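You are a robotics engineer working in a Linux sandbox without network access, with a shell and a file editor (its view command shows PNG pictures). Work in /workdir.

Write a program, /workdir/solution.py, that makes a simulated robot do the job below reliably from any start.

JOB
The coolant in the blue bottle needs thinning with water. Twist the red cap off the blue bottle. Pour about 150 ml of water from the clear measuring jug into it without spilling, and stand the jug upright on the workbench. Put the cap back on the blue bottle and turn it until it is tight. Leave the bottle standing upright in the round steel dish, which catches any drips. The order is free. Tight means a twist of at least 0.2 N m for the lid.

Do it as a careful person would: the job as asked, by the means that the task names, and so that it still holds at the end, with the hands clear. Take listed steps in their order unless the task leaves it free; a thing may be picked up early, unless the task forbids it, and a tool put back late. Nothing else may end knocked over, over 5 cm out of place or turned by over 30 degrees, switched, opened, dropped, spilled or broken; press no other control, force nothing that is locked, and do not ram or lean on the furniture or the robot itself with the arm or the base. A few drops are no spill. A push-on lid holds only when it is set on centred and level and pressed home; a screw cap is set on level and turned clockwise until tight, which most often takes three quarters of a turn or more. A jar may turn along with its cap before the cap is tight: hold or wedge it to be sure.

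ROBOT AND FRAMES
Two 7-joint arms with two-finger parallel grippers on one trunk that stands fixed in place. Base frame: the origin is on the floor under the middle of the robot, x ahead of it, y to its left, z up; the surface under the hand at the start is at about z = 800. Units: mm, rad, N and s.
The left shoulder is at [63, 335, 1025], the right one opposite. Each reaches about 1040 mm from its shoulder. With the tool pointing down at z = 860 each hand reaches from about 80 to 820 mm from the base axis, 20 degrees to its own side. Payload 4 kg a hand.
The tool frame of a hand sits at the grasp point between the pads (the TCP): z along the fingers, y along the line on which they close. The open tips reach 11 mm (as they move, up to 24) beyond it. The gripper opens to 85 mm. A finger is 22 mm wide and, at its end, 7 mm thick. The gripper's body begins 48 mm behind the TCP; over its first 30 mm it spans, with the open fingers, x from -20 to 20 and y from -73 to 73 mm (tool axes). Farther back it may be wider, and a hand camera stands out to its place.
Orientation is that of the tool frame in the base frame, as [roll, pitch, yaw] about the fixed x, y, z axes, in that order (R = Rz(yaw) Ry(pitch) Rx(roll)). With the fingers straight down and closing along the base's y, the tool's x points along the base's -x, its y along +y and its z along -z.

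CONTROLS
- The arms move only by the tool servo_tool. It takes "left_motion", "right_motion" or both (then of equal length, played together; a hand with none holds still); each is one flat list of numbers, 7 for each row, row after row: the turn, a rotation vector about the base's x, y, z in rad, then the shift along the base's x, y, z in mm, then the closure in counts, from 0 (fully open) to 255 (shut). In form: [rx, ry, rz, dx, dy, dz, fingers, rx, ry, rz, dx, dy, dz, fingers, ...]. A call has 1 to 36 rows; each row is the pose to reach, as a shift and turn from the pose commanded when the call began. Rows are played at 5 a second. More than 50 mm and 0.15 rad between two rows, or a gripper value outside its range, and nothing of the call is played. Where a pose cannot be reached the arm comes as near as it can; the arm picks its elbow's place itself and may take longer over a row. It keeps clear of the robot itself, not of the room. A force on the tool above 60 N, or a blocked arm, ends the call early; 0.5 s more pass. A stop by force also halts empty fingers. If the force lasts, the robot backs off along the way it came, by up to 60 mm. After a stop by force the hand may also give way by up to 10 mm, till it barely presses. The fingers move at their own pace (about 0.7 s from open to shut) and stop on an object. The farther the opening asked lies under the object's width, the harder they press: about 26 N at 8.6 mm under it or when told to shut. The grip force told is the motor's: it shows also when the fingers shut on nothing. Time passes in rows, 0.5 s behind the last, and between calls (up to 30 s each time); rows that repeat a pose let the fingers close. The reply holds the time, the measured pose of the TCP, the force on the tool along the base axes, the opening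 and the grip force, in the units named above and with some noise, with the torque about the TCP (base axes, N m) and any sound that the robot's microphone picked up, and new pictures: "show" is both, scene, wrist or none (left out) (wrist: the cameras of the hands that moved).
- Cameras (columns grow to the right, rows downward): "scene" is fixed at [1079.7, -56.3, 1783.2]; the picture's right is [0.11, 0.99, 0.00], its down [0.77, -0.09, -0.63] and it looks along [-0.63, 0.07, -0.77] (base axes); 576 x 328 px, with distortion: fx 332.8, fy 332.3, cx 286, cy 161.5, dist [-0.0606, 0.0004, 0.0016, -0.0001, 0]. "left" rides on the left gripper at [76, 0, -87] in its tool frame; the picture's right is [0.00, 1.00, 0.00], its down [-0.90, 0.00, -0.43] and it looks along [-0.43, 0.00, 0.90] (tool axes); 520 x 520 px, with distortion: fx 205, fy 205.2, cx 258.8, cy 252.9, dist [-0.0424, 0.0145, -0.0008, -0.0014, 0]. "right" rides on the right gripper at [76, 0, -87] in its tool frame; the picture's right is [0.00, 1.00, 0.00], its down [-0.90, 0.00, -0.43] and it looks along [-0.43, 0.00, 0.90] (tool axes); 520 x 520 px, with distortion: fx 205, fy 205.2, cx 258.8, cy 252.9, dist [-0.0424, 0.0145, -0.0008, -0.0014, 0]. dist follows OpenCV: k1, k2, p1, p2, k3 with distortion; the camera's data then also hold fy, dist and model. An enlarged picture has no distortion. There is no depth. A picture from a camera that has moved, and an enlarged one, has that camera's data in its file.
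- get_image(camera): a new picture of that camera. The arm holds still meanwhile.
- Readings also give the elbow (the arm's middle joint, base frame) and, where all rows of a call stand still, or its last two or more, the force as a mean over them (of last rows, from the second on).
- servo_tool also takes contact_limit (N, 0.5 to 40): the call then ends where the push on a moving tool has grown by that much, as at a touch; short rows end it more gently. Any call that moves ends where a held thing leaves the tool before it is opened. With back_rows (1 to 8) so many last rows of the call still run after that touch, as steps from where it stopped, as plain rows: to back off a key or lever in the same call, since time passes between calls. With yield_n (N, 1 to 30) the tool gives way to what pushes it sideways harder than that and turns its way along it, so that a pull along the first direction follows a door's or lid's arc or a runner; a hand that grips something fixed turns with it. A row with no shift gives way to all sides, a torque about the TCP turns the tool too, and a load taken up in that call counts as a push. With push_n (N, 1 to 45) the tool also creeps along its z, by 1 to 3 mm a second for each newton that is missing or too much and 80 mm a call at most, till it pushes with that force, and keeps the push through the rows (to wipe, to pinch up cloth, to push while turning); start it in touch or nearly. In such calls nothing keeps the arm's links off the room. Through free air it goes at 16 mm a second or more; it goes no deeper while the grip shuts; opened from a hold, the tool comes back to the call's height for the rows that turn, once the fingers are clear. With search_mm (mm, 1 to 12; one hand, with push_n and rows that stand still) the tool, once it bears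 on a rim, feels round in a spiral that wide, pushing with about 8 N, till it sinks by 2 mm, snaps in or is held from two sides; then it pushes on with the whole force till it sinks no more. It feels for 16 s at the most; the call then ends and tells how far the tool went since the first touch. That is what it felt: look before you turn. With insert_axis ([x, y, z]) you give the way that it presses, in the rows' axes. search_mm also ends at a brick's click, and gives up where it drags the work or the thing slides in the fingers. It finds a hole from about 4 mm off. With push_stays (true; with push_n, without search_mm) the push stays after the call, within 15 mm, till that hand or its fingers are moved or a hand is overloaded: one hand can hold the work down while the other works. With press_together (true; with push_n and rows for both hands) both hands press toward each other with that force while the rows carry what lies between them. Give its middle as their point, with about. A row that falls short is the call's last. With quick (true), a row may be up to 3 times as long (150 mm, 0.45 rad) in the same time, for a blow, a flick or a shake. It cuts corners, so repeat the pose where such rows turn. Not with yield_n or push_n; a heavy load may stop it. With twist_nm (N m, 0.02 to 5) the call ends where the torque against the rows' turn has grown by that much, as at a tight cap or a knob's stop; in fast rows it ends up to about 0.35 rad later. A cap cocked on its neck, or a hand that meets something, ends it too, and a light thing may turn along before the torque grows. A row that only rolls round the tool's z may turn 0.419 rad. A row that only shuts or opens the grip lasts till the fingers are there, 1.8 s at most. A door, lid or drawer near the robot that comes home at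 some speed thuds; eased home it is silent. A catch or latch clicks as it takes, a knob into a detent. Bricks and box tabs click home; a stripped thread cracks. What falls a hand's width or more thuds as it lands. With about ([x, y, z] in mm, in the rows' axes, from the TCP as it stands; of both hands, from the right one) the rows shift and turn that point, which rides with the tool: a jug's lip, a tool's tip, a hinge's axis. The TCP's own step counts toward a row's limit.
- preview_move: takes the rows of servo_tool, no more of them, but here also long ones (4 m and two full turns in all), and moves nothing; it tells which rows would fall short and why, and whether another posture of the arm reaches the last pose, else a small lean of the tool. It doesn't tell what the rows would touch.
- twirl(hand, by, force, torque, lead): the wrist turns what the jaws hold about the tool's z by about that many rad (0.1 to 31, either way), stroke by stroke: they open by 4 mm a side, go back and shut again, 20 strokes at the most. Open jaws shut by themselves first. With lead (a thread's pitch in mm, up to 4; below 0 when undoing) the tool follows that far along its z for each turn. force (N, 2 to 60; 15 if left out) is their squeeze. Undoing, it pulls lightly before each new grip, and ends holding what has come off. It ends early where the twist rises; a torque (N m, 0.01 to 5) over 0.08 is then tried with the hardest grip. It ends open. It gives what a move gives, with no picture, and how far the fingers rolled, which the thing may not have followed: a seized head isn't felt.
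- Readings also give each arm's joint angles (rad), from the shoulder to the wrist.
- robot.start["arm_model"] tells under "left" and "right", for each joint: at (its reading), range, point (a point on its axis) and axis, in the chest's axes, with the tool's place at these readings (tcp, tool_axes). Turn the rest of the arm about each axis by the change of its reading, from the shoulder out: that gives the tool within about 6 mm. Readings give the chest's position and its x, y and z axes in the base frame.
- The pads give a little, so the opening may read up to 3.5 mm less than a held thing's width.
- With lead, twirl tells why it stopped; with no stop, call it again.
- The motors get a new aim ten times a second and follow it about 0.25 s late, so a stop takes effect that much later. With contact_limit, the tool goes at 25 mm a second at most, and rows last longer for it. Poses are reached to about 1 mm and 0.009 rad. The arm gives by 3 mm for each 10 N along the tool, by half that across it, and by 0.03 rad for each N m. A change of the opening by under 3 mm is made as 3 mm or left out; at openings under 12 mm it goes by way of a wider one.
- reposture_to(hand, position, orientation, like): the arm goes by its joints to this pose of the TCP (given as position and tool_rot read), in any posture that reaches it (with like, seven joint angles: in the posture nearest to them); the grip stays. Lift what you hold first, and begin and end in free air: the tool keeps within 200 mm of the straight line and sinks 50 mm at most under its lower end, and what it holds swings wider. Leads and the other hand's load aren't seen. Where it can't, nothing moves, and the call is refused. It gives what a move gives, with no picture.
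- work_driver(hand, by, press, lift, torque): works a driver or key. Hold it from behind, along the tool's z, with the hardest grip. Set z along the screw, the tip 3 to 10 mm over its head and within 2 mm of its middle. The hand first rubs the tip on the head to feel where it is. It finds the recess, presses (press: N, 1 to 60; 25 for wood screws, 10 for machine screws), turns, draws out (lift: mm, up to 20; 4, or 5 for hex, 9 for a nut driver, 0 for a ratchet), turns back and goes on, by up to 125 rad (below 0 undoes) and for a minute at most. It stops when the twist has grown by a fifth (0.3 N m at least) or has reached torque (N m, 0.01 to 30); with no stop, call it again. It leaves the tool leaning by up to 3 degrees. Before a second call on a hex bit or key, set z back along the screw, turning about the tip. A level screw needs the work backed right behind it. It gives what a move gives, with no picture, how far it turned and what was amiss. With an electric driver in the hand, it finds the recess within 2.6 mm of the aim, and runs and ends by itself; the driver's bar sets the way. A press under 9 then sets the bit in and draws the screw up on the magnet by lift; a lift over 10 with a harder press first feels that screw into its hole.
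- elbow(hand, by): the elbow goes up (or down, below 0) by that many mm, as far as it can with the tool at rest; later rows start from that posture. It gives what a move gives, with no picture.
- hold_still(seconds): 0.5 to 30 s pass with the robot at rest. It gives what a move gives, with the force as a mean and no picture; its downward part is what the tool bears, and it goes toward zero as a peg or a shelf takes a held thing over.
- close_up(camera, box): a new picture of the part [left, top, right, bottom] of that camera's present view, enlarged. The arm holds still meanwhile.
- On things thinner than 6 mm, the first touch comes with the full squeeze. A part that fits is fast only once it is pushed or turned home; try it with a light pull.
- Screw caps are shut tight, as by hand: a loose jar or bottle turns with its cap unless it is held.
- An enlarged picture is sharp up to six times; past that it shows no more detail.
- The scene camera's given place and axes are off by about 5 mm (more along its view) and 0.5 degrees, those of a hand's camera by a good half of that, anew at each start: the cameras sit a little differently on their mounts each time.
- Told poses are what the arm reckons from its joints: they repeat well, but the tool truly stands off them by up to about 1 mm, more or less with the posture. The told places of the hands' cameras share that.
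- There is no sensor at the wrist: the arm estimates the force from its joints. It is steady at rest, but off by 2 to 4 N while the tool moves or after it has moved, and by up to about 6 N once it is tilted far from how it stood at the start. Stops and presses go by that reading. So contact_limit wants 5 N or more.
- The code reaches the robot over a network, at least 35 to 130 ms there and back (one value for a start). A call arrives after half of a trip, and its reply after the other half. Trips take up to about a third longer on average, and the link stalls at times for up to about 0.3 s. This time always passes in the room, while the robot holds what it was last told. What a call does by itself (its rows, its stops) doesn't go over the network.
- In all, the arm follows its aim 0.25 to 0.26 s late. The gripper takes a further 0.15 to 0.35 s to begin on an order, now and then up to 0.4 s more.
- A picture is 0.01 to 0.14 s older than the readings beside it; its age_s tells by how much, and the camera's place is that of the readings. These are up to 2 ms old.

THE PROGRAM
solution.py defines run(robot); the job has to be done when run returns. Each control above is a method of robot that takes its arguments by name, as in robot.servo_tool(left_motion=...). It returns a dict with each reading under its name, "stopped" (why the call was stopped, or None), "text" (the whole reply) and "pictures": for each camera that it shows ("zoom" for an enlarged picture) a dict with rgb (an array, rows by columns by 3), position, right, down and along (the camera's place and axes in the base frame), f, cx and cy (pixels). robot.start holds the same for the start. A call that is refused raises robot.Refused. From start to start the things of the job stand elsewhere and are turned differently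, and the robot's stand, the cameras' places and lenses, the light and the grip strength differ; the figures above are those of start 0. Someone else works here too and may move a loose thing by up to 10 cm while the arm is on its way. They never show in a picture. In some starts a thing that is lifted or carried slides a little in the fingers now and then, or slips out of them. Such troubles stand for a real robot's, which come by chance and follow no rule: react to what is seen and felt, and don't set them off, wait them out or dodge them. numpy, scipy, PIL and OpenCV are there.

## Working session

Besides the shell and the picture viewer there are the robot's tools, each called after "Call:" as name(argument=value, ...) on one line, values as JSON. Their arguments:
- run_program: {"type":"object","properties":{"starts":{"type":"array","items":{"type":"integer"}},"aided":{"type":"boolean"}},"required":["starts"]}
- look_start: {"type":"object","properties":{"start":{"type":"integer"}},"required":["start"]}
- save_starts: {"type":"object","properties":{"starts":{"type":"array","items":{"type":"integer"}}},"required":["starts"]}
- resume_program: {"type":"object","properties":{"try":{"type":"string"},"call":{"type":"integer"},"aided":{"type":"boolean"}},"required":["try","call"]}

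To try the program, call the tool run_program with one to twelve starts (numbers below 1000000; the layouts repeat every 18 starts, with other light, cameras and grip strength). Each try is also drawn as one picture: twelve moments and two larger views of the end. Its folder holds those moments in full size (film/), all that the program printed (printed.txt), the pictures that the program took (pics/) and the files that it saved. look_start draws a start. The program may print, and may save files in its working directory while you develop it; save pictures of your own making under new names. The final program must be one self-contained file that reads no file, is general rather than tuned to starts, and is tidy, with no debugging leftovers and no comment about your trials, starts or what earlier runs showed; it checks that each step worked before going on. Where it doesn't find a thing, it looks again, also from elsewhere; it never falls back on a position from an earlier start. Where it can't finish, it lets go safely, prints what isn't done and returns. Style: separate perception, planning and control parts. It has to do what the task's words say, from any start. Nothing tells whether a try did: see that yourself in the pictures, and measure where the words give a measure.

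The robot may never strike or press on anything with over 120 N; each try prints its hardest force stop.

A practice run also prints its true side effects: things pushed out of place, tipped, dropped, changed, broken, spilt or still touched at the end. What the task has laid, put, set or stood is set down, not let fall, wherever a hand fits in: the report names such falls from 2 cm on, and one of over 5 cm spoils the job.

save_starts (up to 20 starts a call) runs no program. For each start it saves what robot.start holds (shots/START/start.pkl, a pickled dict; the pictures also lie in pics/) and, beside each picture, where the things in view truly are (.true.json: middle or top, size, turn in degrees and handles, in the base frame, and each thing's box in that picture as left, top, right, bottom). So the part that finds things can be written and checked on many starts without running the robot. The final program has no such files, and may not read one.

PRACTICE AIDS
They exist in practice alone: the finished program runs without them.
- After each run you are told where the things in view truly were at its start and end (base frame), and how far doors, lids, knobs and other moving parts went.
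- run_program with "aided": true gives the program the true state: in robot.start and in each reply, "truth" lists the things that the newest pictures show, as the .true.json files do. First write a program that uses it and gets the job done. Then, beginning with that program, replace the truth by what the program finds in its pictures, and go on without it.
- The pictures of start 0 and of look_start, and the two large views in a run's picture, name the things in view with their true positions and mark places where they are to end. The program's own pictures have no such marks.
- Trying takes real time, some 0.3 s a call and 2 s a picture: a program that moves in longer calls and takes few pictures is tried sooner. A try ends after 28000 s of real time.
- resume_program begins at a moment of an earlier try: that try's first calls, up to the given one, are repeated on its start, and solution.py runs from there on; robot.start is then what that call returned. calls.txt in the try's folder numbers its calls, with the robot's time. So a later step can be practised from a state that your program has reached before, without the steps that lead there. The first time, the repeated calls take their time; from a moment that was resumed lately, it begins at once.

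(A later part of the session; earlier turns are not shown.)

Call:
run_program(starts=[120,121,122,123,124,125], aided=true)

```text
start 120: the program ran to its end; ended at 746 s after 368 calls; force stops 0; side effects: none; picture: runs/025_start120/film.png
truly, at the start (base frame, mm): coolant bottle middle [433.0, -13.0, 911.0], turned 70.0 degrees; measuring jug middle [479.0, -304.0, 872.0], turned -119.0 degrees; workbench top [783.0, 276.0, 800.0], turned -90.0 degrees; steel parts dish middle [725.0, -170.0, 821.0], turned -90.0 degrees; lid middle [433.0, -13.0, 1015.0], turned 70.0 degrees
truly, at the end (base frame, mm): coolant bottle middle [725.0, -169.0, 925.0], turned 86.0 degrees; measuring jug middle [484.0, -303.0, 872.0], turned -115.0 degrees; workbench top [783.0, 276.0, 800.0], turned -90.0 degrees; steel parts dish middle [725.0, -170.0, 821.0], turned -90.0 degrees; lid middle [725.0, -169.0, 1029.0], turned 87.0 degrees; new pump inlet nut middle [761.0, 43.0, 937.0], turned to -0.0 degrees (shut 0.0, open 360.0); new pump soap barb middle [853.0, -35.0, 880.0], slid to 0.0 (shut 0.0, open 0.0); extension bar middle [652.0, 50.0, 807.0], turned 2.0 degrees; spanner middle [675.0, 280.0, 804.0], turned -86.0 degrees; pliers middle [672.0, -362.0, 808.0], turned -82.0 degrees; new pump middle [850.0, 50.0, 876.0], turned 110.0 degrees; socket middle [765.0, 208.0, 813.0], turned -75.0 degrees; socket middle [769.0, 172.0, 813.0], turned -55.0 degrees; socket middle [769.0, 244.0, 813.0], turned -95.0 degrees; funnel middle [970.0, -180.0, 862.0], turned -60.0 degrees; socket middle [765.0, 280.0, 813.0], turned -115.0 degrees
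truly, parts that move: new pump inlet nut turns from 0 (shut) to 360 (open) degrees: -0 at the start, -0 to -0 on the way, -0 at the end; new pump soap barb slides from 0 (shut) to 0 (open) mm: 0 at the start, 0 to 0 on the way, 0 at the end
Poured about 167 ml.
The job is done.

start 121: the program ran to its end; ended at 726 s after 337 calls; force stops 0; side effects: none; picture: runs/025_start121/film.png
truly, at the start (base frame, mm): coolant bottle middle [579.0, 118.0, 911.0], turned 176.0 degrees; measuring jug middle [522.0, -243.0, 872.0], turned 27.0 degrees; workbench top [833.0, 276.0, 800.0], turned -90.0 degrees; steel parts dish middle [803.0, -174.0, 821.0], turned -172.0 degrees; lid middle [579.0, 118.0, 1015.0], turned 176.0 degrees
truly, at the end (base frame, mm): coolant bottle middle [803.0, -174.0, 925.0], turned 86.0 degrees; measuring jug middle [523.0, -242.0, 872.0], turned 27.0 degrees; workbench top [833.0, 276.0, 800.0], turned -90.0 degrees; steel parts dish middle [803.0, -174.0, 821.0], turned -172.0 degrees; lid middle [803.0, -174.0, 1029.0], turned 85.0 degrees; new pump inlet nut middle [811.0, 43.0, 937.0], turned to -0.0 degrees (shut 0.0, open 360.0); new pump soap barb middle [903.0, -35.0, 880.0], slid to 0.0 (shut 0.0, open 0.0); new pump middle [900.0, 50.0, 876.0], turned 110.0 degrees; pliers middle [722.0, -362.0, 808.0], turned -82.0 degrees; spanner middle [725.0, 280.0, 804.0], turned -86.0 degrees; funnel middle [1020.0, -180.0, 862.0], turned -60.0 degrees; extension bar middle [702.0, 50.0, 807.0], turned 2.0 degrees; socket middle [815.0, 208.0, 813.0], turned -75.0 degrees; socket middle [819.0, 172.0, 813.0], turned -55.0 degrees; socket middle [819.0, 244.0, 813.0], turned -95.0 degrees; lid middle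 [1185.0, -205.0, 1015.0], turned -80.0 degrees
truly, parts that move: new pump inlet nut turns from 0 (shut) to 360 (open) degrees: -0 at the start, -0 to -0 on the way, -0 at the end; new pump soap barb slides from 0 (shut) to 0 (open) mm: 0 at the start, 0 to 0 on the way, 0 at the end
Poured about 162 ml.
The job is done.

start 122: the program ran to its end; ended at 886 s after 363 calls; force stops 0; side effects: none; picture: runs/025_start122/film.png
truly, at the start (base frame, mm): coolant bottle middle [488.0, -78.0, 911.0], turned 155.0 degrees; measuring jug middle [485.0, -255.0, 872.0], turned 94.0 degrees; workbench top [733.0, 226.0, 800.0], turned -90.0 degrees; steel parts dish middle [728.0, -230.0, 821.0], turned -5.0 degrees; lid middle [488.0, -78.0, 1015.0], turned 155.0 degrees
truly, at the end (base frame, mm): coolant bottle middle [482.0, 20.0, 911.0], turned 86.0 degrees; measuring jug middle [490.0, -241.0, 872.0], turned 98.0 degrees; workbench top [733.0, 226.0, 800.0], turned -90.0 degrees; steel parts dish middle [728.0, -230.0, 821.0], turned -5.0 degrees; lid middle [595.0, -64.0, 817.0], turned 175.0 degrees; extension bar middle [602.0, 0.0, 807.0], turned 2.0 degrees; new pump inlet nut middle [711.0, -7.0, 937.0], turned to -0.0 degrees (shut 0.0, open 360.0); pliers middle [622.0, -412.0, 808.0], turned -82.0 degrees; spanner middle [625.0, 230.0, 804.0], turned -86.0 degrees; socket middle [715.0, 158.0, 813.0], turned -75.0 degrees; socket middle [719.0, 194.0, 813.0], turned -95.0 degrees; socket middle [715.0, 230.0, 813.0], turned -115.0 degrees; socket middle [719.0, 122.0, 813.0], turned -55.0 degrees; new pump middle [800.0, 0.0, 876.0], turned 110.0 degrees
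truly, parts that move: new pump inlet nut turns from 0 (shut) to 360 (open) degrees: -0 at the start, -0 to -0 on the way, -0 at the end; new pump soap barb slides from 0 (shut) to 0 (open) mm: 0 at the start, 0 to 0 on the way, 0 at the end; right washer wheel turns from 0 (shut) to 360 (open) degrees: 0 at the start, 0 to 0 on the way, 0 at the end
Stopped, as the jug would not stay in the grip, or the water would not run. Not done: pour the water in; stand the jug on the bench; screw the cap on tight; stand the bottle in the dish.

start 123: the program ran to its end; ended at 96 s after 66 calls; force stops 0; side effects: none; picture: runs/025_start123/film.png
truly, at the start (base frame, mm): coolant bottle middle [449.0, -168.0, 911.0], turned -38.0 degrees; measuring jug middle [472.0, -364.0, 872.0], turned 53.0 degrees; workbench top [733.0, 276.0, 800.0], turned -90.0 degrees; steel parts dish middle [701.0, -160.0, 821.0], turned 177.0 degrees; lid middle [449.0, -168.0, 1015.0], turned -38.0 degrees
truly, at the end (base frame, mm): coolant bottle middle [482.0, 21.0, 911.0], turned -95.0 degrees; measuring jug middle [472.0, -364.0, 872.0], turned 53.0 degrees; workbench top [733.0, 276.0, 800.0], turned -90.0 degrees; steel parts dish middle [701.0, -160.0, 821.0], turned 177.0 degrees; lid middle [482.0, 21.0, 1015.0], turned -95.0 degrees; spanner middle [625.0, 280.0, 804.0], turned -86.0 degrees; new pump inlet nut middle [711.0, 43.0, 937.0], turned to -0.0 degrees (shut 0.0, open 360.0); socket middle [715.0, 208.0, 813.0], turned -75.0 degrees; socket middle [715.0, 280.0, 813.0], turned -115.0 degrees; extension bar middle [602.0, 50.0, 807.0], turned 2.0 degrees; socket middle [719.0, 244.0, 813.0], turned -95.0 degrees; socket middle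 [719.0, 172.0, 813.0], turned -55.0 degrees; new pump middle [800.0, 50.0, 876.0], turned 110.0 degrees; right washer wheel middle [736.0, 586.0, 953.0], turned to 0.0 degrees (shut 0.0, open 360.0)
truly, parts that move: new pump inlet nut turns from 0 (shut) to 360 (open) degrees: -0 at the start, -0 to -0 on the way, -0 at the end; right washer wheel turns from 0 (shut) to 360 (open) degrees: 0 at the start, 0 to 0 on the way, 0 at the end
Stopped, as the right hand fell short of its pose. Not done: steady the bottle; take the cap off; pour the water in; stand the jug on the bench; screw the cap on tight; stand the bottle in the dish.

start 124: the program ran to its end; ended at 655 s after 318 calls; force stops 0; side effects: none; picture: runs/025_start124/film.png
truly, at the start (base frame, mm): coolant bottle middle [501.0, -92.0, 911.0], turned 24.0 degrees; measuring jug middle [445.0, -378.0, 872.0], turned -99.0 degrees; workbench top [783.0, 226.0, 800.0], turned -90.0 degrees; steel parts dish middle [725.0, -220.0, 821.0], turned -90.0 degrees; lid middle [501.0, -92.0, 1015.0], turned 24.0 degrees
truly, at the end (base frame, mm): coolant bottle middle [724.0, -220.0, 925.0], turned 86.0 degrees; measuring jug middle [449.0, -376.0, 872.0], turned -94.0 degrees; workbench top [783.0, 226.0, 800.0], turned -90.0 degrees; steel parts dish middle [725.0, -220.0, 821.0], turned -90.0 degrees; lid middle [724.0, -220.0, 1029.0], turned 83.0 degrees; new pump inlet nut middle [761.0, -7.0, 937.0], turned to -0.0 degrees (shut 0.0, open 360.0); new pump soap barb middle [853.0, -85.0, 880.0], slid to 0.0 (shut 0.0, open 0.0); spanner middle [675.0, 230.0, 804.0], turned -86.0 degrees; pliers middle [672.0, -412.0, 808.0], turned -82.0 degrees; new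 pump middle [850.0, 0.0, 876.0], turned 110.0 degrees; extension bar middle [652.0, 0.0, 807.0], turned 2.0 degrees; funnel middle [970.0, -230.0, 862.0], turned -60.0 degrees; socket middle [765.0, 158.0, 813.0], turned -75.0 degrees; socket middle [769.0, 194.0, 813.0], turned -95.0 degrees; socket middle [765.0, 230.0, 813.0], turned -115.0 degrees; socket middle [769.0, 122.0, 813.0], turned -55.0 degrees
truly, parts that move: new pump inlet nut turns from 0 (shut) to 360 (open) degrees: -0 at the start, -0 to -0 on the way, -0 at the end; right washer wheel turns from 0 (shut) to 360 (open) degrees: 0 at the start, 0 to 0 on the way, 0 at the end; new pump soap barb slides from 0 (shut) to 0 (open) mm: 0 at the start, 0 to 0 on the way, 0 at the end
Poured about 140 ml.
The job is done.

start 125: the program ran to its end; ended at 868 s after 383 calls; force stops 0; side effects: none; picture: runs/025_start125/film.png
truly, at the start (base frame, mm): coolant bottle middle [546.0, -150.0, 911.0], turned 138.0 degrees; measuring jug middle [484.0, -393.0, 872.0], turned -68.0 degrees; workbench top [783.0, 276.0, 800.0], turned -90.0 degrees; steel parts dish middle [763.0, -167.0, 821.0], turned -98.0 degrees; lid middle [546.0, -150.0, 1015.0], turned 138.0 degrees
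truly, at the end (base frame, mm): coolant bottle middle [478.0, 22.0, 911.0], turned 87.0 degrees; measuring jug middle [486.0, -396.0, 872.0], turned -64.0 degrees; workbench top [783.0, 276.0, 800.0], turned -90.0 degrees; steel parts dish middle [763.0, -167.0, 821.0], turned -98.0 degrees; pliers middle [672.0, -362.0, 808.0], turned -82.0 degrees; new pump inlet nut middle [761.0, 43.0, 937.0], turned to -0.0 degrees (shut 0.0, open 360.0); extension bar middle [652.0, 50.0, 807.0], turned 2.0 degrees; spanner middle [675.0, 280.0, 804.0], turned -86.0 degrees; lid middle [587.0, -57.0, 811.0], turned 180.0 degrees; socket middle [765.0, 208.0, 813.0], turned -75.0 degrees; socket middle [769.0, 172.0, 813.0], turned -55.0 degrees; socket middle [769.0, 244.0, 813.0], turned -95.0 degrees; socket middle [765.0, 280.0, 813.0], turned -115.0 degrees; new pump middle [850.0, 50.0, 876.0], turned 110.0 degrees
truly, parts that move: new pump inlet nut turns from 0 (shut) to 360 (open) degrees: -0 at the start, -0 to -0 on the way, -0 at the end; new pump soap barb slides from 0 (shut) to 0 (open) mm: 0 at the start, 0 to 0 on the way, 0 at the end
Stopped, as the jug would not stay in the grip, or the water would not run. Not done: pour the water in; stand the jug on the bench; screw the cap on tight; stand the bottle in the dish.
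```

```bash
cd /workdir && ls && wc -l src/* && cat dev/exp14.py && cat dev/brief.sh
```

```text
build.sh
dev
pics
runs
shots
solution.py
src
src_bak1
start0
v
  147 src/10_head.py
  470 src/20_perception.py
  263 src/30_planning.py
  168 src/40_control.py
  550 src/50_job.py
  103 src/90_dev.py
 1701 total

_ONCE = {}
def _nth(key, n=1):
    _ONCE[key] = _ONCE.get(key, 0) + 1
    hit = _ONCE[key] == n
    if hit: _say('  INJECT', key)
    return hit
def _patch(cls, name, f):
    old = getattr(cls, name); setattr(cls, name, lambda self, *a, **k: f(old, self, *a, **k))
def _a(old, self, *a):
    if _nth('A'): self.bottle.place = self.bottle.place + [-45, 55]
    return old(self, *a)
_patch(Job, 'take_bottle', _a)
def _b(old, self, top, slack=12):
    if slack == 6 and _nth('B', 3): return None
    return old(self, top, slack)
_patch(Lookout, 'confirm_cap', _b)
def _c(old, self):
    r = old(self)
    if 'take' in _caller() and _nth('C'): r.place = r.place + [60, 60]
    return r
_patch(Lookout, 'locate_jug', _c)
def _d(old, self, volume, end, most):
    return old(self, volume, end - (1.8 if _nth('D') else 0), most)
_patch(Pourer, 'pour', _d)
def _f(old, self):
    r = old(self)
    return False if _nth('F') else r
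_patch(Job, 'tighten_cap', _f)
def _g(old, self):
    if _nth('G'): self.lookout.cap = self.lookout.cap + [-30, -90]
    return old(self)
_patch(Job, 'fetch_cap', _g)
def _h(old, self, *a):
    if _nth('H'): self.lookout.dish = self.lookout.dish + [-10, -75]
    return old(self, *a)
_patch(Job, 'carry_to_dish', _h)
def _i(old, self):
    r = old(self); return False if _nth('I') else r
_patch(Lookout, 'confirm_dish', _i)
def _j(old, self):
    r = old(self); return False if r and _nth('J') else r
_patch(Job, 'in_dish', _j)
#!/bin/bash
# usage: brief.sh NNN
for d in /workdir/runs/$1_start*; do echo "== $(basename $d) $(grep -E '\] gauge' $d/log.txt | awk '{print $4}' | tr '\n' ' ')"; grep -E "SLIDE|MOVED|False|LOW|left the|Trace|Error|fell short|above 60|blocked" $d/log.txt | grep -v "coolant bottle.*twirl<uncap" | cut -c1-170; done
```

```bash
cd /workdir && cat src/10_head* src/50_job*
```

```text
"""Thin the coolant: uncap the bottle, pour 150 ml of water in, recap it, stand it in the dish.

Units are mm, degrees, N and ml; places are in the base frame unless said otherwise.
"""
import math
import warnings
from contextlib import suppress
from dataclasses import dataclass
from functools import cached_property, partial
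from itertools import product

import cv2
import numpy as np
from scipy.ndimage import distance_transform_edt, map_coordinates
from scipy.optimize import least_squares
from scipy.spatial.transform import Rotation

# ----------------------------------------------------------------------------------------------
# The job and the shapes of its things
# ----------------------------------------------------------------------------------------------

DOSE = 150.0
BENCH = 800.0

CAP_HEIGHT = 22.0
CAP_SKIRT = (19.1, -2.1), (19.65, -22.8)  # radius and height under the top, at its upper and lower end
BOTTLE_LENGTH, BOTTLE_WIDTH = 117.0, 58.0
SHOULDER_HEIGHT, MOUTH_HEIGHT, BOTTLE_HEIGHT = 145.0, 223.0, 226.0

DISH_RADIUS, DISH_HEIGHT, DISH_FLOOR = 74.0, 42.0, 14.0

# The jug's own frame: origin under the middle of its body, x toward the spout, z up.
JUG_HEIGHT, JUG_FLOOR, RIM_RADIUS = 145.0, 4.8, 58.2
SPOUT_LENGTH, SPOUT_WIDTH, SPOUT_DEPTH = 12.1, 17.0, 27.0
HANDLE_REACH, HANDLE_TOP, HANDLE_WIDTH = 100.0, 135.0, 21.0
LIP = np.array([72.5, 0.0, 144.5])
FLOW_HEAD = 8.4  # how high the water stands over the lip when it has all but stopped running

UP = np.array([0.0, 0.0, 1.0])


class Failed(Exception):
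    """A step did not work and cannot be put right."""


def unit(v):
    return np.asarray(v, float) / np.linalg.norm(v)


def wrap(angle):
    return (angle + 180.0) % 360.0 - 180.0


def at(xy, z):
    return np.array([xy[0], xy[1], z], float)


def toward(angle):
    return np.array([math.cos(math.radians(angle)), math.sin(math.radians(angle)), 0.0])


def bearing(v):
    return math.degrees(math.atan2(v[1], v[0]))


def gap(a, b):
    """Distance between two places as seen from above."""
    return math.hypot(a[0] - b[0], a[1] - b[1])


def rotation(vector):
    return Rotation.from_rotvec(vector).as_matrix()


def turn_between(old, new):
    return Rotation.from_matrix(new @ old.T).as_rotvec()


def about_y(angle):
    return rotation([0.0, math.radians(angle), 0.0])


def about_z(angle):
    return rotation([0.0, 0.0, math.radians(angle)])


def ring(radius, z, count=72):
    a = np.arange(count) * 2 * np.pi / count
    return np.column_stack([radius * np.cos(a), radius * np.sin(a), np.full(count, float(z))])


def jug_inner_radius(height):
    return 47.4 + 0.063 * height


def spout_bulge(count):
    return SPOUT_LENGTH * np.exp(-(wrap(np.arange(count) * 360.0 / count) / SPOUT_WIDTH) ** 2)


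def jug_shell():
    """The jug's outside without the handle, as a stack of rings."""
    rings = [ring(46.5, 0.0, 120), ring(49.1, 1.0, 120)]
    for z in np.linspace(2.9, JUG_HEIGHT + 0.4, 58):
        flare = 1.06 * max(1 - (JUG_HEIGHT - z) / SPOUT_DEPTH, 0)
        rings.append(ring(50.4 + 0.066 * z + flare * spout_bulge(120), z, 120))
    return np.array(rings)


def cap_shell():
    """The cap's outside, as a stack of rings under the middle of its top."""
    profile = [(17.3, 0.0), (18.6, -0.7), *np.linspace((19.1, -2.0), (19.5, -19.0), 16), (20.0, -20.5), (19.7, -CAP_HEIGHT)]
    return np.array([ring(radius, z, 120) for radius, z in profile])


def jug_rim(count=180):
    """The rim's middle line and its outward normals, in the jug's frame."""
    points = ring(RIM_RADIUS + spout_bulge(count), JUG_HEIGHT, count)
    normals = np.cross(np.roll(points, -1, 0) - np.roll(points, 1, 0), UP)
    return points, normals / np.linalg.norm(normals, axis=1, keepdims=True)


@dataclass
class Bottle:
    place: np.ndarray
    yaw: float
    foot: float = BENCH

    @property
    def top(self):
        return at(self.place, self.foot + BOTTLE_HEIGHT)

    def hull(self):
        """Points whose hull is the standing bottle."""
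        circle = ring(1.0, 0.0, 24)
        body = np.sign(circle) * np.abs(circle) ** 0.4 * [BOTTLE_LENGTH / 2, BOTTLE_WIDTH / 2, 0]
        points = np.vstack([body, body + SHOULDER_HEIGHT * UP, body * [0.7, 0.85, 0] + 185 * UP,
                            cap_shell()[1] + BOTTLE_HEIGHT * UP])
        return points @ about_z(self.yaw).T + at(self.place, self.foot)


@dataclass
class Jug:
    place: np.ndarray
    yaw: float
    score: float


# ----------------------------------------------------------------------------------------------
# The job, step by step
# ----------------------------------------------------------------------------------------------

SIDE_POSTURE = (-0.6, 1.3, -1.0, 1.6, -0.3, 1.3, 1.9)
CAP_GRIP, JUG_GRIP, SIDE_GRIP = 39.4, 48.8, 57.0
HALF_OPEN = 50
TRIES = 5


class Lookout:
    """Finds the things with one hand's camera and keeps their last known places."""

    def __init__(self, arm, first_views):
        self.arm, self.first_views = arm, first_views
        self.grid = Grid(arm.reach.shoulder[:2] + [500, 150], 450, 4.0)
        self.bottle = self.jug = self.dish = self.cap = None

    def overviews(self):
        """Wide views of the bench: from where the hand is, then from other places."""
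        yield self.arm.look()
        for ahead, aside in [(420, 100), (420, -80), (420, 330), (650, 150), (650, -50)]:
            if self.arm.go_to_look(self.arm.reach.shoulder[:2] + [ahead, aside], LOOK_HEIGHT + 80):
                yield self.arm.look()

    def search(self, name, last_seen, guess, inspect):
        """Inspect the place where a thing was last seen, then the places that wide views suggest."""
        def places():
            if last_seen is None:
                yield from (place for view in self.first_views for place in guess(view))
            else:
                yield last_seen
            yield from (place for view in self.overviews() for place in guess(view))

        for place in places():
            found = inspect(place) if self.arm.go_to_look(place) else None
            if found is not None:
                return found
        raise Failed(f"the {name} was not found standing on the bench")

    def within(self, places, distance):
        return [place for place in places if 230 < gap(place, self.arm.reach.shoulder) < distance]

    def floor_at(self, place):
        in_dish = self.dish is not None and gap(place, self.dish) < DISH_RADIUS / 2
        return BENCH + DISH_FLOOR if in_dish else BENCH

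    def locate_bottle(self):
        def guess(view):
            return [bottle.place for bottle in [find_bottle(view)] if bottle]

        def inspect(place):
            return find_bottle(self.arm.look_closely(at(place, BENCH + SHOULDER_HEIGHT), 110), self.floor_at(place))

        self.bottle = self.search("bottle", self.bottle and self.bottle.place, guess, inspect)
        return self.bottle

    def locate_jug(self):
        def guess(view):
            return self.within(likely_jugs(view, self.grid), 700)[:2]

        def inspect(place):
            return find_jug(self.arm.look_closely(at(place, BENCH + JUG_HEIGHT), 135), place, 55)

        self.jug = self.search("jug", self.jug and self.jug.place, guess, inspect)
        return self.jug

    def locate_dish(self):
        def guess(view):
            return self.within(likely_dishes(view, self.grid), 900)

        self.dish = self.search("dish", self.dish, guess, self.sight_dish)
        return self.dish

    def locate_loose_cap(self):
        def guess(view):
            return self.within([top[:2] for top, _ in find_caps(view, BENCH + CAP_HEIGHT)], 700)

        def inspect(place):
            sighting = self.sight_cap(at(place, BENCH + CAP_HEIGHT), 70)
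            return sighting and sighting.top[:2]

        self.cap = self.search("cap", self.cap, guess, inspect)
        return self.cap

    def sight_cap(self, top, radius=45):
        """The cap, if it stands about there."""
        view = self.arm.look_closely(top - CAP_HEIGHT / 2 * UP, radius)
        return next((Sighting(found, contour, view) for found, contour in find_caps(view, top[2])), None)

    def confirm_cap(self, top, slack=12):
        """Where the cap's top is now; None if it has left that place."""
        sighting = self.sight_cap(top)
        return sighting.top if sighting and gap(sighting.top, top) < slack else None

    def confirm_jug(self):
        place = self.jug.place
        jug = find_jug(self.arm.look_closely(at(place, BENCH + 110), 125), place, 25, [self.jug.yaw])
        return jug is not None and gap(jug.place, place) < 7

    def sight_dish(self, place):
        return find_dish(self.arm.look_closely(at(place, BENCH + DISH_HEIGHT), 140), place, 50)

    def confirm_dish(self):
        """Whether what shows of the dish's rim beside the held bottle is still in its place."""
        place, share = fit_dish(self.arm.look_closely(at(self.dish, BENCH + DISH_HEIGHT), 140), self.dish)
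        return share > 0.15 and gap(place, self.dish) < 7

    def calibrate_camera(self):
        """Look at the cap from several sides to learn how the camera sits; tell whether that worked."""
        arm, top = self.arm, self.bottle.top
        outward = arm.reach.outward(top)
        sightings = [self.sight_cap(top)]
        arm.go_to_look(top, LOOK_HEIGHT + 130)
        sightings.append(self.sight_cap(top))
        for roll, aside, height in [(90, 0, 45), (0, 70, 50), (-90, 0, 45)]:
            arm.travel(top + height * UP + aside * toward(outward - 110), tool_axes(outward + roll))
            sightings.append(self.sight_cap(top))
        if all(sightings):
            place, misfit = calibrate(arm.mount, sightings)
            if misfit < 0.5:
                self.bottle.place = place
                return True
        arm.mount.error = np.zeros(6)
        return False


class Pourer:
    """The right hand's work with the jug, watched by the left hand's camera."""

    def __init__(self, left, right, lookout):
        self.left, self.right, self.lookout = left, right, lookout
        self.hold = self.site = self.bare_gauge = self.bare_mouth = None

    def add(self, dose):
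        """Pour till the water in the jug has fallen by about the dose; tell by how much."""
        self.site = site = PourSite(self.lookout.bottle.place)
        self.right.go_to_look(site.mouth)
        self.bare_gauge = self.left.look_closely(*site.gauge_frame)
        self.bare_mouth = self.left.look_closely(*site.mouth_frame)
        full, tipped, most_slide = None, None, 8.0
        for _ in range(2 * TRIES):
            try:
                if self.hold is None:
                    self.take()
                    self.present()
                volume = self.gauge()
                full = full or volume
                if volume and full - volume > 0.9 * dose:
                    return full - volume
                if volume and self.hold.slide < most_slide:
                    tipped = self.pour(volume, next_tilt(volume, full - dose, tipped), most_slide)
                else:
                    most_slide += 3
                    self.put_back()
            except Interrupted:
                self.put_back()
        raise Failed("the jug would not stay in the grip, or the water would not run")

    def take(self):
        right, hold = self.right, JugHold.planned()
        for _ in range(TRIES):
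            jug = self.lookout.locate_jug()
            position, axes = hold.standing(jug.place, jug.yaw)
            right.closure = HALF_OPEN
            right.travel(position, axes)
            right.move(position + 105 * UP, axes, speed=120)
            if not self.lookout.confirm_jug():
                continue
            right.move(position + 55 * UP, axes, speed=120)
            if not right.feel(position, axes, limit=6.0):
                right.grip(SHUT)
                if right.holds(JUG_GRIP):
                    self.hold = hold
                    return
            right.let_go_and_rise(HALF_OPEN)
        raise Failed("the jug could not be gripped")

    def carry(self, place, yaw, lift=JUG_CARRY, speed=80):
        self.right.move(*self.hold.standing(place, yaw, lift), speed=speed, spin=15)

    def turn(self, yaw):
        """Turn the jug about its own axis at the gauging place."""
        right, hold, place = self.right, self.hold, self.site.gauge
        poses = right.reach.sweep(right.pose, hold.standing(place, yaw, JUG_CARRY), right.read("joint angles")[6])
        offset = swing_and_heading(hold.axes)[1]
        right.follow([hold.standing(place, swing_and_heading(axes)[1] - offset, JUG_CARRY) for _, axes in poses],
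                     speed=100, spin=30)

    def present(self):
        """Lift the jug and bring it before the left hand's camera, its spout toward the bottle."""
        jug = self.lookout.jug
        width = self.right.read("opening")
        self.carry(jug.place, jug.yaw, speed=30)
        if not self.right.holds(width, slack=1.4):
            raise Interrupted("the jug has slid far down")
        self.carry(self.site.gauge, jug.yaw)
        self.turn(POUR_YAW)

    def put_back(self):
        """Stand the jug, if it is still held, where it was taken from, and free the hand."""
        right, jug = self.right, self.lookout.jug
        try:
            if self.hold and right.holds(JUG_GRIP):
                origin, axes = self.hold.jug_pose(right.pose)
                if gap(origin, jug.place) > 10 or abs(wrap(bearing(axes[:, 0]) - jug.yaw)) > 5:
                    self.carry(self.site.gauge, bearing(axes[:, 0]), speed=60)
                    self.turn(jug.yaw)
                    self.carry(jug.place, jug.yaw)
                right.lower(self.hold.standing(jug.place, jug.yaw)[0][2], limit=6.0)
        except Interrupted:
            if right.holds(JUG_GRIP):
                right.lower(BENCH + self.hold.position[2], limit=6.0)
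        self.hold = None
        right.let_go_and_rise(HALF_OPEN)

    def measure_hold(self, frame, background):
        """See how the jug lies in the fingers. Gives the view and its change; None if it is not seen."""
        view = self.left.look_closely(*frame)
        change = view.change_since(background)
        motion = find_held_jug(view, change, *self.hold.jug_pose(self.right.pose), self.hold.position)
        if motion is None:
            return None
        self.hold = self.hold.after(motion)
        return view, change

    def gauge(self):
        """Read the water at the camera's eye level; None if there is no clear reading."""
        lift = JUG_SHOW
        for attempt in range(TRIES):
            self.carry(self.site.gauge, POUR_YAW, lift, speed=50)
            self.right.wait(2.0)
            seen = self.measure_hold(self.site.gauge_frame, self.bare_gauge)
            origin, axes = self.hold.jug_pose(self.right.pose)
            level = seen and water_level(*seen, origin, axes)
            if not level:
                lift = JUG_SHOW + 6 * (attempt + 1) * (-1) ** attempt
                continue
            lift = min(seen[0].origin[2] + 4 - level - BENCH, JUG_SHOW + 22)
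            if abs(origin[2] - BENCH - lift) < 4 and axes[2, 2] > math.cos(math.radians(1.0)):
                return volume_at_level(level)
        return None

    def pour(self, volume, end, most_slide):
        """Tip the jug over the mouth and let it run. Gives the tilt, or None if the jug slid."""
        right, site = self.right, self.site
        ready, onset = tilt_that_keeps(volume, -9.0), tilt_that_keeps(volume, 1.0)
        right.follow(site.way_in(self.hold, ready), speed=50, spin=12)
        steady = self.measure_hold(site.mouth_frame, self.bare_mouth) and self.hold.slide < most_slide
        if steady:
            width = right.read("opening")
            stages = [partial(right.follow, site.tipping(self.hold, ready + 1, onset), speed=15, spin=3),
                      partial(right.follow, site.tipping(self.hold, onset, end), speed=15, spin=1.8),
                      *[partial(right.wait, 2.0)] * 4]
            for stage in stages:
                stage()
                steady = right.holds(width, slack=0.6)
                if not steady:
                    break
            tilt = math.degrees(math.acos(self.hold.jug_pose(right.pose)[1][2, 2]))
            right.follow(site.tipping(self.hold, tilt, tilt - 10), speed=40, spin=10)
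            right.wait(1.0)
        right.follow(site.way_in(self.hold, ready)[::-1], speed=60, spin=12)
        return end if steady else None


class Job:
    """The steps of the job. The left hand steadies the bottle, the right hand does the rest."""

    def __init__(self, robot):
        readings = dict(robot.start)
        self.left, self.right = Arm(robot, readings, "left"), Arm(robot, readings, "right")
        self.lookout = Lookout(self.right, [self.right.first_view, self.left.first_view])
        self.pourer = Pourer(self.left, self.right, self.lookout)
        self.bench = None

    @property
    def bottle(self):
        return self.lookout.bottle

    # Moving the bottle by its cap

    def take_cap(self, top, heading, lean=0.0):
        """Close the right hand on a cap. Gives the top at which it was taken, or None."""
        right = self.right
        right.travel(*cap_pose(top + 45 * UP, heading, lean))
        right.move(*cap_pose(top + 45 * UP, heading, lean), speed=120)
        top = self.lookout.confirm_cap(top)
        if top is None:
            return None
        right.move(*cap_pose(top + 33 * UP, heading, lean))
        if not right.feel(*cap_pose(top, heading, lean)):
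            right.grip(SHUT)
            if right.holds(CAP_GRIP):
                return top
        right.let_go_and_rise(HALF_OPEN)
        return None

    def take_bottle(self, heading, lean=0.0):
        top = self.take_cap(self.bottle.top, heading, lean)
        if top is not None:
            self.bottle.place = top[:2]
        return top is not None

    def carry_bottle(self, route, lift, heading, lean):
        """Bring the held bottle to a height over the bench, then along a route."""
        right, z = self.right, BENCH + BOTTLE_HEIGHT + lift
        right.move(at(right.position, cap_pose(z * UP, heading, lean)[0][2]), speed=30)
        for place in route:
            right.move(*cap_pose(at(place, z), heading, lean), speed=80)
            self.bottle.place = place

    def set_down(self, top, lean=0.0, closure=OPEN):
        """Lower what is held by the cap till the cap's top is at about this height, and let go."""
        if self.right.holds(CAP_GRIP):
            self.right.lower(cap_pose(top * UP, 0, lean)[0][2])
        self.right.let_go_and_rise(closure)

    # Steadying the bottle

    def bring_bottle(self):
        """Stand the bottle between the arms, its narrow side toward the left hand."""
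        right, reach, lookout = self.right, self.right.reach, self.lookout
        lookout.locate_jug()
        lookout.locate_bottle()
        views = [right.look()]
        right.go_to_look(handy_place(self.left.reach, reach), LOOK_HEIGHT + 60)
        bench = BenchMap(views + [right.look()], self.bottle)
        spot = choose_work_spot(bench, lookout.jug, self.left.reach, reach)
        for _ in range(2 * TRIES):
            bottle = lookout.locate_bottle()
            turn = wrap(2 * (SIDE_HEADING - bottle.yaw)) / 2
            if gap(bottle.place, spot) < 15 and abs(turn) < 5:
                self.bench = BenchMap([right.look()], bottle)
                return
            heading = reach.outward(bottle.place) - turn / 3
            lean = reach.least_lean([at(bottle.place, SAFE_HEIGHT), at(spot, SAFE_HEIGHT)], heading)
            if self.take_bottle(heading, lean):
                with suppress(Interrupted):
                    self.carry_bottle(choose_route(bottle.place, spot, bench, lookout.jug), BOTTLE_CARRY, heading, lean)
                    right.sweep(*cap_pose(bottle.top + BOTTLE_CARRY * UP, heading + turn, lean), spin=30)
                self.set_down(bottle.top[2], lean)
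        raise Failed("the bottle could not be brought to the work spot")

    def grasp_side(self):
        """Close the left hand on the bottle's flat faces; tell whether it holds them."""
        left, bottle = self.left, self.bottle
        position, axes = side_pose(bottle, 130)
        left.reposture(position + 170 * UP, axes, SIDE_POSTURE)
        for back in (130, 60):
            if self.lookout.confirm_cap(bottle.top, 6) is None:
                return False
            left.move(*side_pose(bottle, back), speed=120)
            left.keep_elbow_up()
        if self.lookout.confirm_cap(bottle.top, 6) is None or left.feel(*side_pose(bottle)):
            return False
        left.grip(SHUT)
        top = self.lookout.confirm_cap(bottle.top, 8)
        if top is None or not left.holds(SIDE_GRIP):
            return False
        bottle.place = top[:2]
        return all(self.align_left_camera() for _ in range(2))

    def align_left_camera(self):
        """Make the left camera see the cap where the right one does."""
        view = self.left.look_closely(self.bottle.top + 5 * UP, 40)
        seen = find_cap_from_side(view, self.bottle.top, seated=True)
        if seen:
            self.left.mount.error[:3] -= seen[0] @ view.given_axes
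        return seen is not None

    def withdraw_left(self):
        left = self.left
        left.grip(OPEN)
        if left.position[2] < SAFE_HEIGHT - 50:
            left.move(left.position - 110 * left.axes[:, 2], speed=80)
            left.move(left.position - 20 * left.axes[:, 2] + 170 * UP)

    def steady_bottle(self):
        self.left.travel(self.left.reach.shoulder + [340, 0, 180], tool_axes(0))
        for _ in range(TRIES):
            self.bring_bottle()
            if self.lookout.calibrate_camera() and self.grasp_side():
                return
            self.withdraw_left()
        raise Failed("the left hand did not get hold of the bottle")

    # The cap

    def cap_on_neck(self):
        """How far the cap on the bottle is off its tight seat, and its lean; None without a cap."""
        top = self.bottle.top
        return find_cap_from_side(self.left.look_closely(top + 5 * UP, 40), top, seated=True)

    def uncap(self):
        right = self.right
        for _ in range(TRIES):
            if self.take_cap(self.bottle.top, right.reach.outward(self.bottle.place)) is not None:
                right.twirl(by=-12.0, force=26.0, lead=-3.0)
                if right.holds(CAP_GRIP) and not right.feel(right.position + 25 * UP, limit=10.0):
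                    self.park_cap()
                else:
                    right.let_go_and_rise()
            if self.cap_on_neck() is None:
                return
        raise Failed("the cap did not come off")

    def park_cap(self):
        right, lookout = self.right, self.lookout
        lookout.cap, heading = choose_cap_spot(self.bench, self.bottle, lookout.jug, right.reach)
        with suppress(Interrupted):
            right.travel(*cap_pose(at(lookout.cap, BENCH + CAP_HEIGHT), heading))
        self.set_down(BENCH + CAP_HEIGHT, closure=HALF_OPEN)

    def fetch_cap(self):
        right, lookout = self.right, self.lookout
        right.closure = HALF_OPEN
        for _ in range(TRIES):
            place = lookout.locate_loose_cap()
            heading = choose_cap_heading(place, self.bottle, lookout.jug, right.reach)
            if self.take_cap(at(place, BENCH + CAP_HEIGHT), heading) is not None:
                with suppress(Interrupted):
                    right.rise(40, speed=30)
                if right.holds(CAP_GRIP):
                    return
                right.let_go_and_rise(HALF_OPEN)
        raise Failed("the cap could not be picked up")

    def seat_cap(self, heading):
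        """Set the held cap on the neck, centred and level; tell whether it rests there."""
        right, top = self.right, self.bottle.top
        hover = top + 30 * UP
        right.travel(*cap_pose(hover, heading))
        right.move(*cap_pose(hover, heading), speed=60)
        seen = find_cap_from_side(self.left.look_closely(top + 8 * UP, 42), hover, seated=False)
        if seen is None:
            return False
        position, axes = cap_seating_pose(right.pose, hover + seen[0], seen[1], top)
        right.move(position + 22 * UP, axes, speed=30)
        right.feel(position - 4 * UP, axes, speed=12, limit=6.0)
        if right.position[2] > position[2] + 7:
            right.feel_round()
        if right.position[2] > position[2] + 7:
            return False
        right.grip(HALF_OPEN)
        right.move(*cap_pose(top + 2 * UP, heading), speed=30)
        return True

    def tighten_cap(self):
        """Screw the cap down; tell whether it came tight and sits as low and level as at first."""
        right = self.right
        tight = any("torque" in right.twirl(by=14.0, force=20.0, lead=3.0, torque=0.5) for _ in range(2))
        right.let_go_and_rise()
        seen = self.cap_on_neck()
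        return tight and seen is not None and seen[0][2] < 1.5 and np.linalg.norm(seen[1]) < math.radians(3)

    def recap(self):
        for _ in range(TRIES):
            self.fetch_cap()
            with suppress(Interrupted):
                if self.seat_cap(SIDE_HEADING + 90) and self.tighten_cap():
                    return
            if self.right.holds(CAP_GRIP):
                self.park_cap()
            else:
                self.right.let_go_and_rise()
                self.uncap()
        raise Failed("the cap did not come tight")

    # The water

    def pour_water(self):
        print(f"Poured about {self.pourer.add(DOSE):.0f} ml.")

    def stand_jug(self):
        self.pourer.put_back()
        self.lookout.locate_jug()

    # The dish

    def in_dish(self):
        """Look from above whether the bottle stands upright in the middle of the dish."""
        dish = self.lookout.locate_dish()
        return self.lookout.confirm_cap(at(dish, BENCH + DISH_FLOOR + BOTTLE_HEIGHT), 9) is not None

    def carry_to_dish(self, bench, heading, lean):
        """Carry the held bottle to just over the dish, or back to where it stood if the dish has gone."""
        lookout, start = self.lookout, self.bottle.place
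        high = DISH_HEIGHT + BOTTLE_CARRY
        route = choose_approach(start, lookout.dish, bench, lookout.jug)
        self.carry_bottle(route, BOTTLE_CARRY if route else high, heading, lean)
        dish = lookout.sight_dish(lookout.dish) if route else lookout.dish
        if dish is not None:
            lookout.dish = dish
            self.carry_bottle([dish], high, heading, lean)
            if not route or lookout.confirm_dish():
                return
        self.carry_bottle(route[::-1] + [start], high, heading, lean)

    def stand_in_dish(self):
        reach, lookout = self.right.reach, self.lookout
        self.withdraw_left()
        for _ in range(2 * TRIES):
            dish = lookout.locate_dish()
            bench = BenchMap([self.right.look()], self.bottle)
            bottle = lookout.locate_bottle()
            heading = reach.outward(dish)
            lean = reach.least_lean([at(place, SAFE_HEIGHT + 20) for place in (dish, bottle.place)], heading)
            if self.take_bottle(heading, lean):
                with suppress(Interrupted):
                    self.carry_to_dish(bench, heading, lean)
                self.set_down(lookout.floor_at(bottle.place) + BOTTLE_HEIGHT, lean)
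                if self.in_dish():
                    return
        raise Failed("the bottle does not stand in the middle of the dish")

    # The whole

    def steps(self):
        return [("steady the bottle", self.steady_bottle),
                ("take the cap off", self.uncap),
                ("pour the water in", self.pour_water),
                ("stand the jug on the bench", self.stand_jug),
                ("screw the cap on tight", self.recap),
                ("stand the bottle in the dish", self.stand_in_dish)]

    def free_right_hand(self):
        right = self.right
        if self.pourer.hold:
            self.pourer.put_back()
        elif right.closure == SHUT:
            while right.holds(CAP_GRIP) and right.position[2] > BENCH + CAP_HEIGHT:
                if right.lower(max(right.position[2] - 25, BENCH + CAP_HEIGHT)):
                    break
            right.let_go_and_rise(HALF_OPEN)


def run(robot):
    job = Job(robot)
    steps = job.steps()
    for index, (_, step) in enumerate(steps):
        try:
            step()
        except (Failed, robot.Refused) as trouble:
            for let_go in (job.free_right_hand, job.withdraw_left):
                with suppress(Failed, robot.Refused):
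                    let_go()
            print(f"Stopped, as {trouble}. Not done: {'; '.join(name for name, _ in steps[index:])}.")
            return
    print("The job is done.")
```

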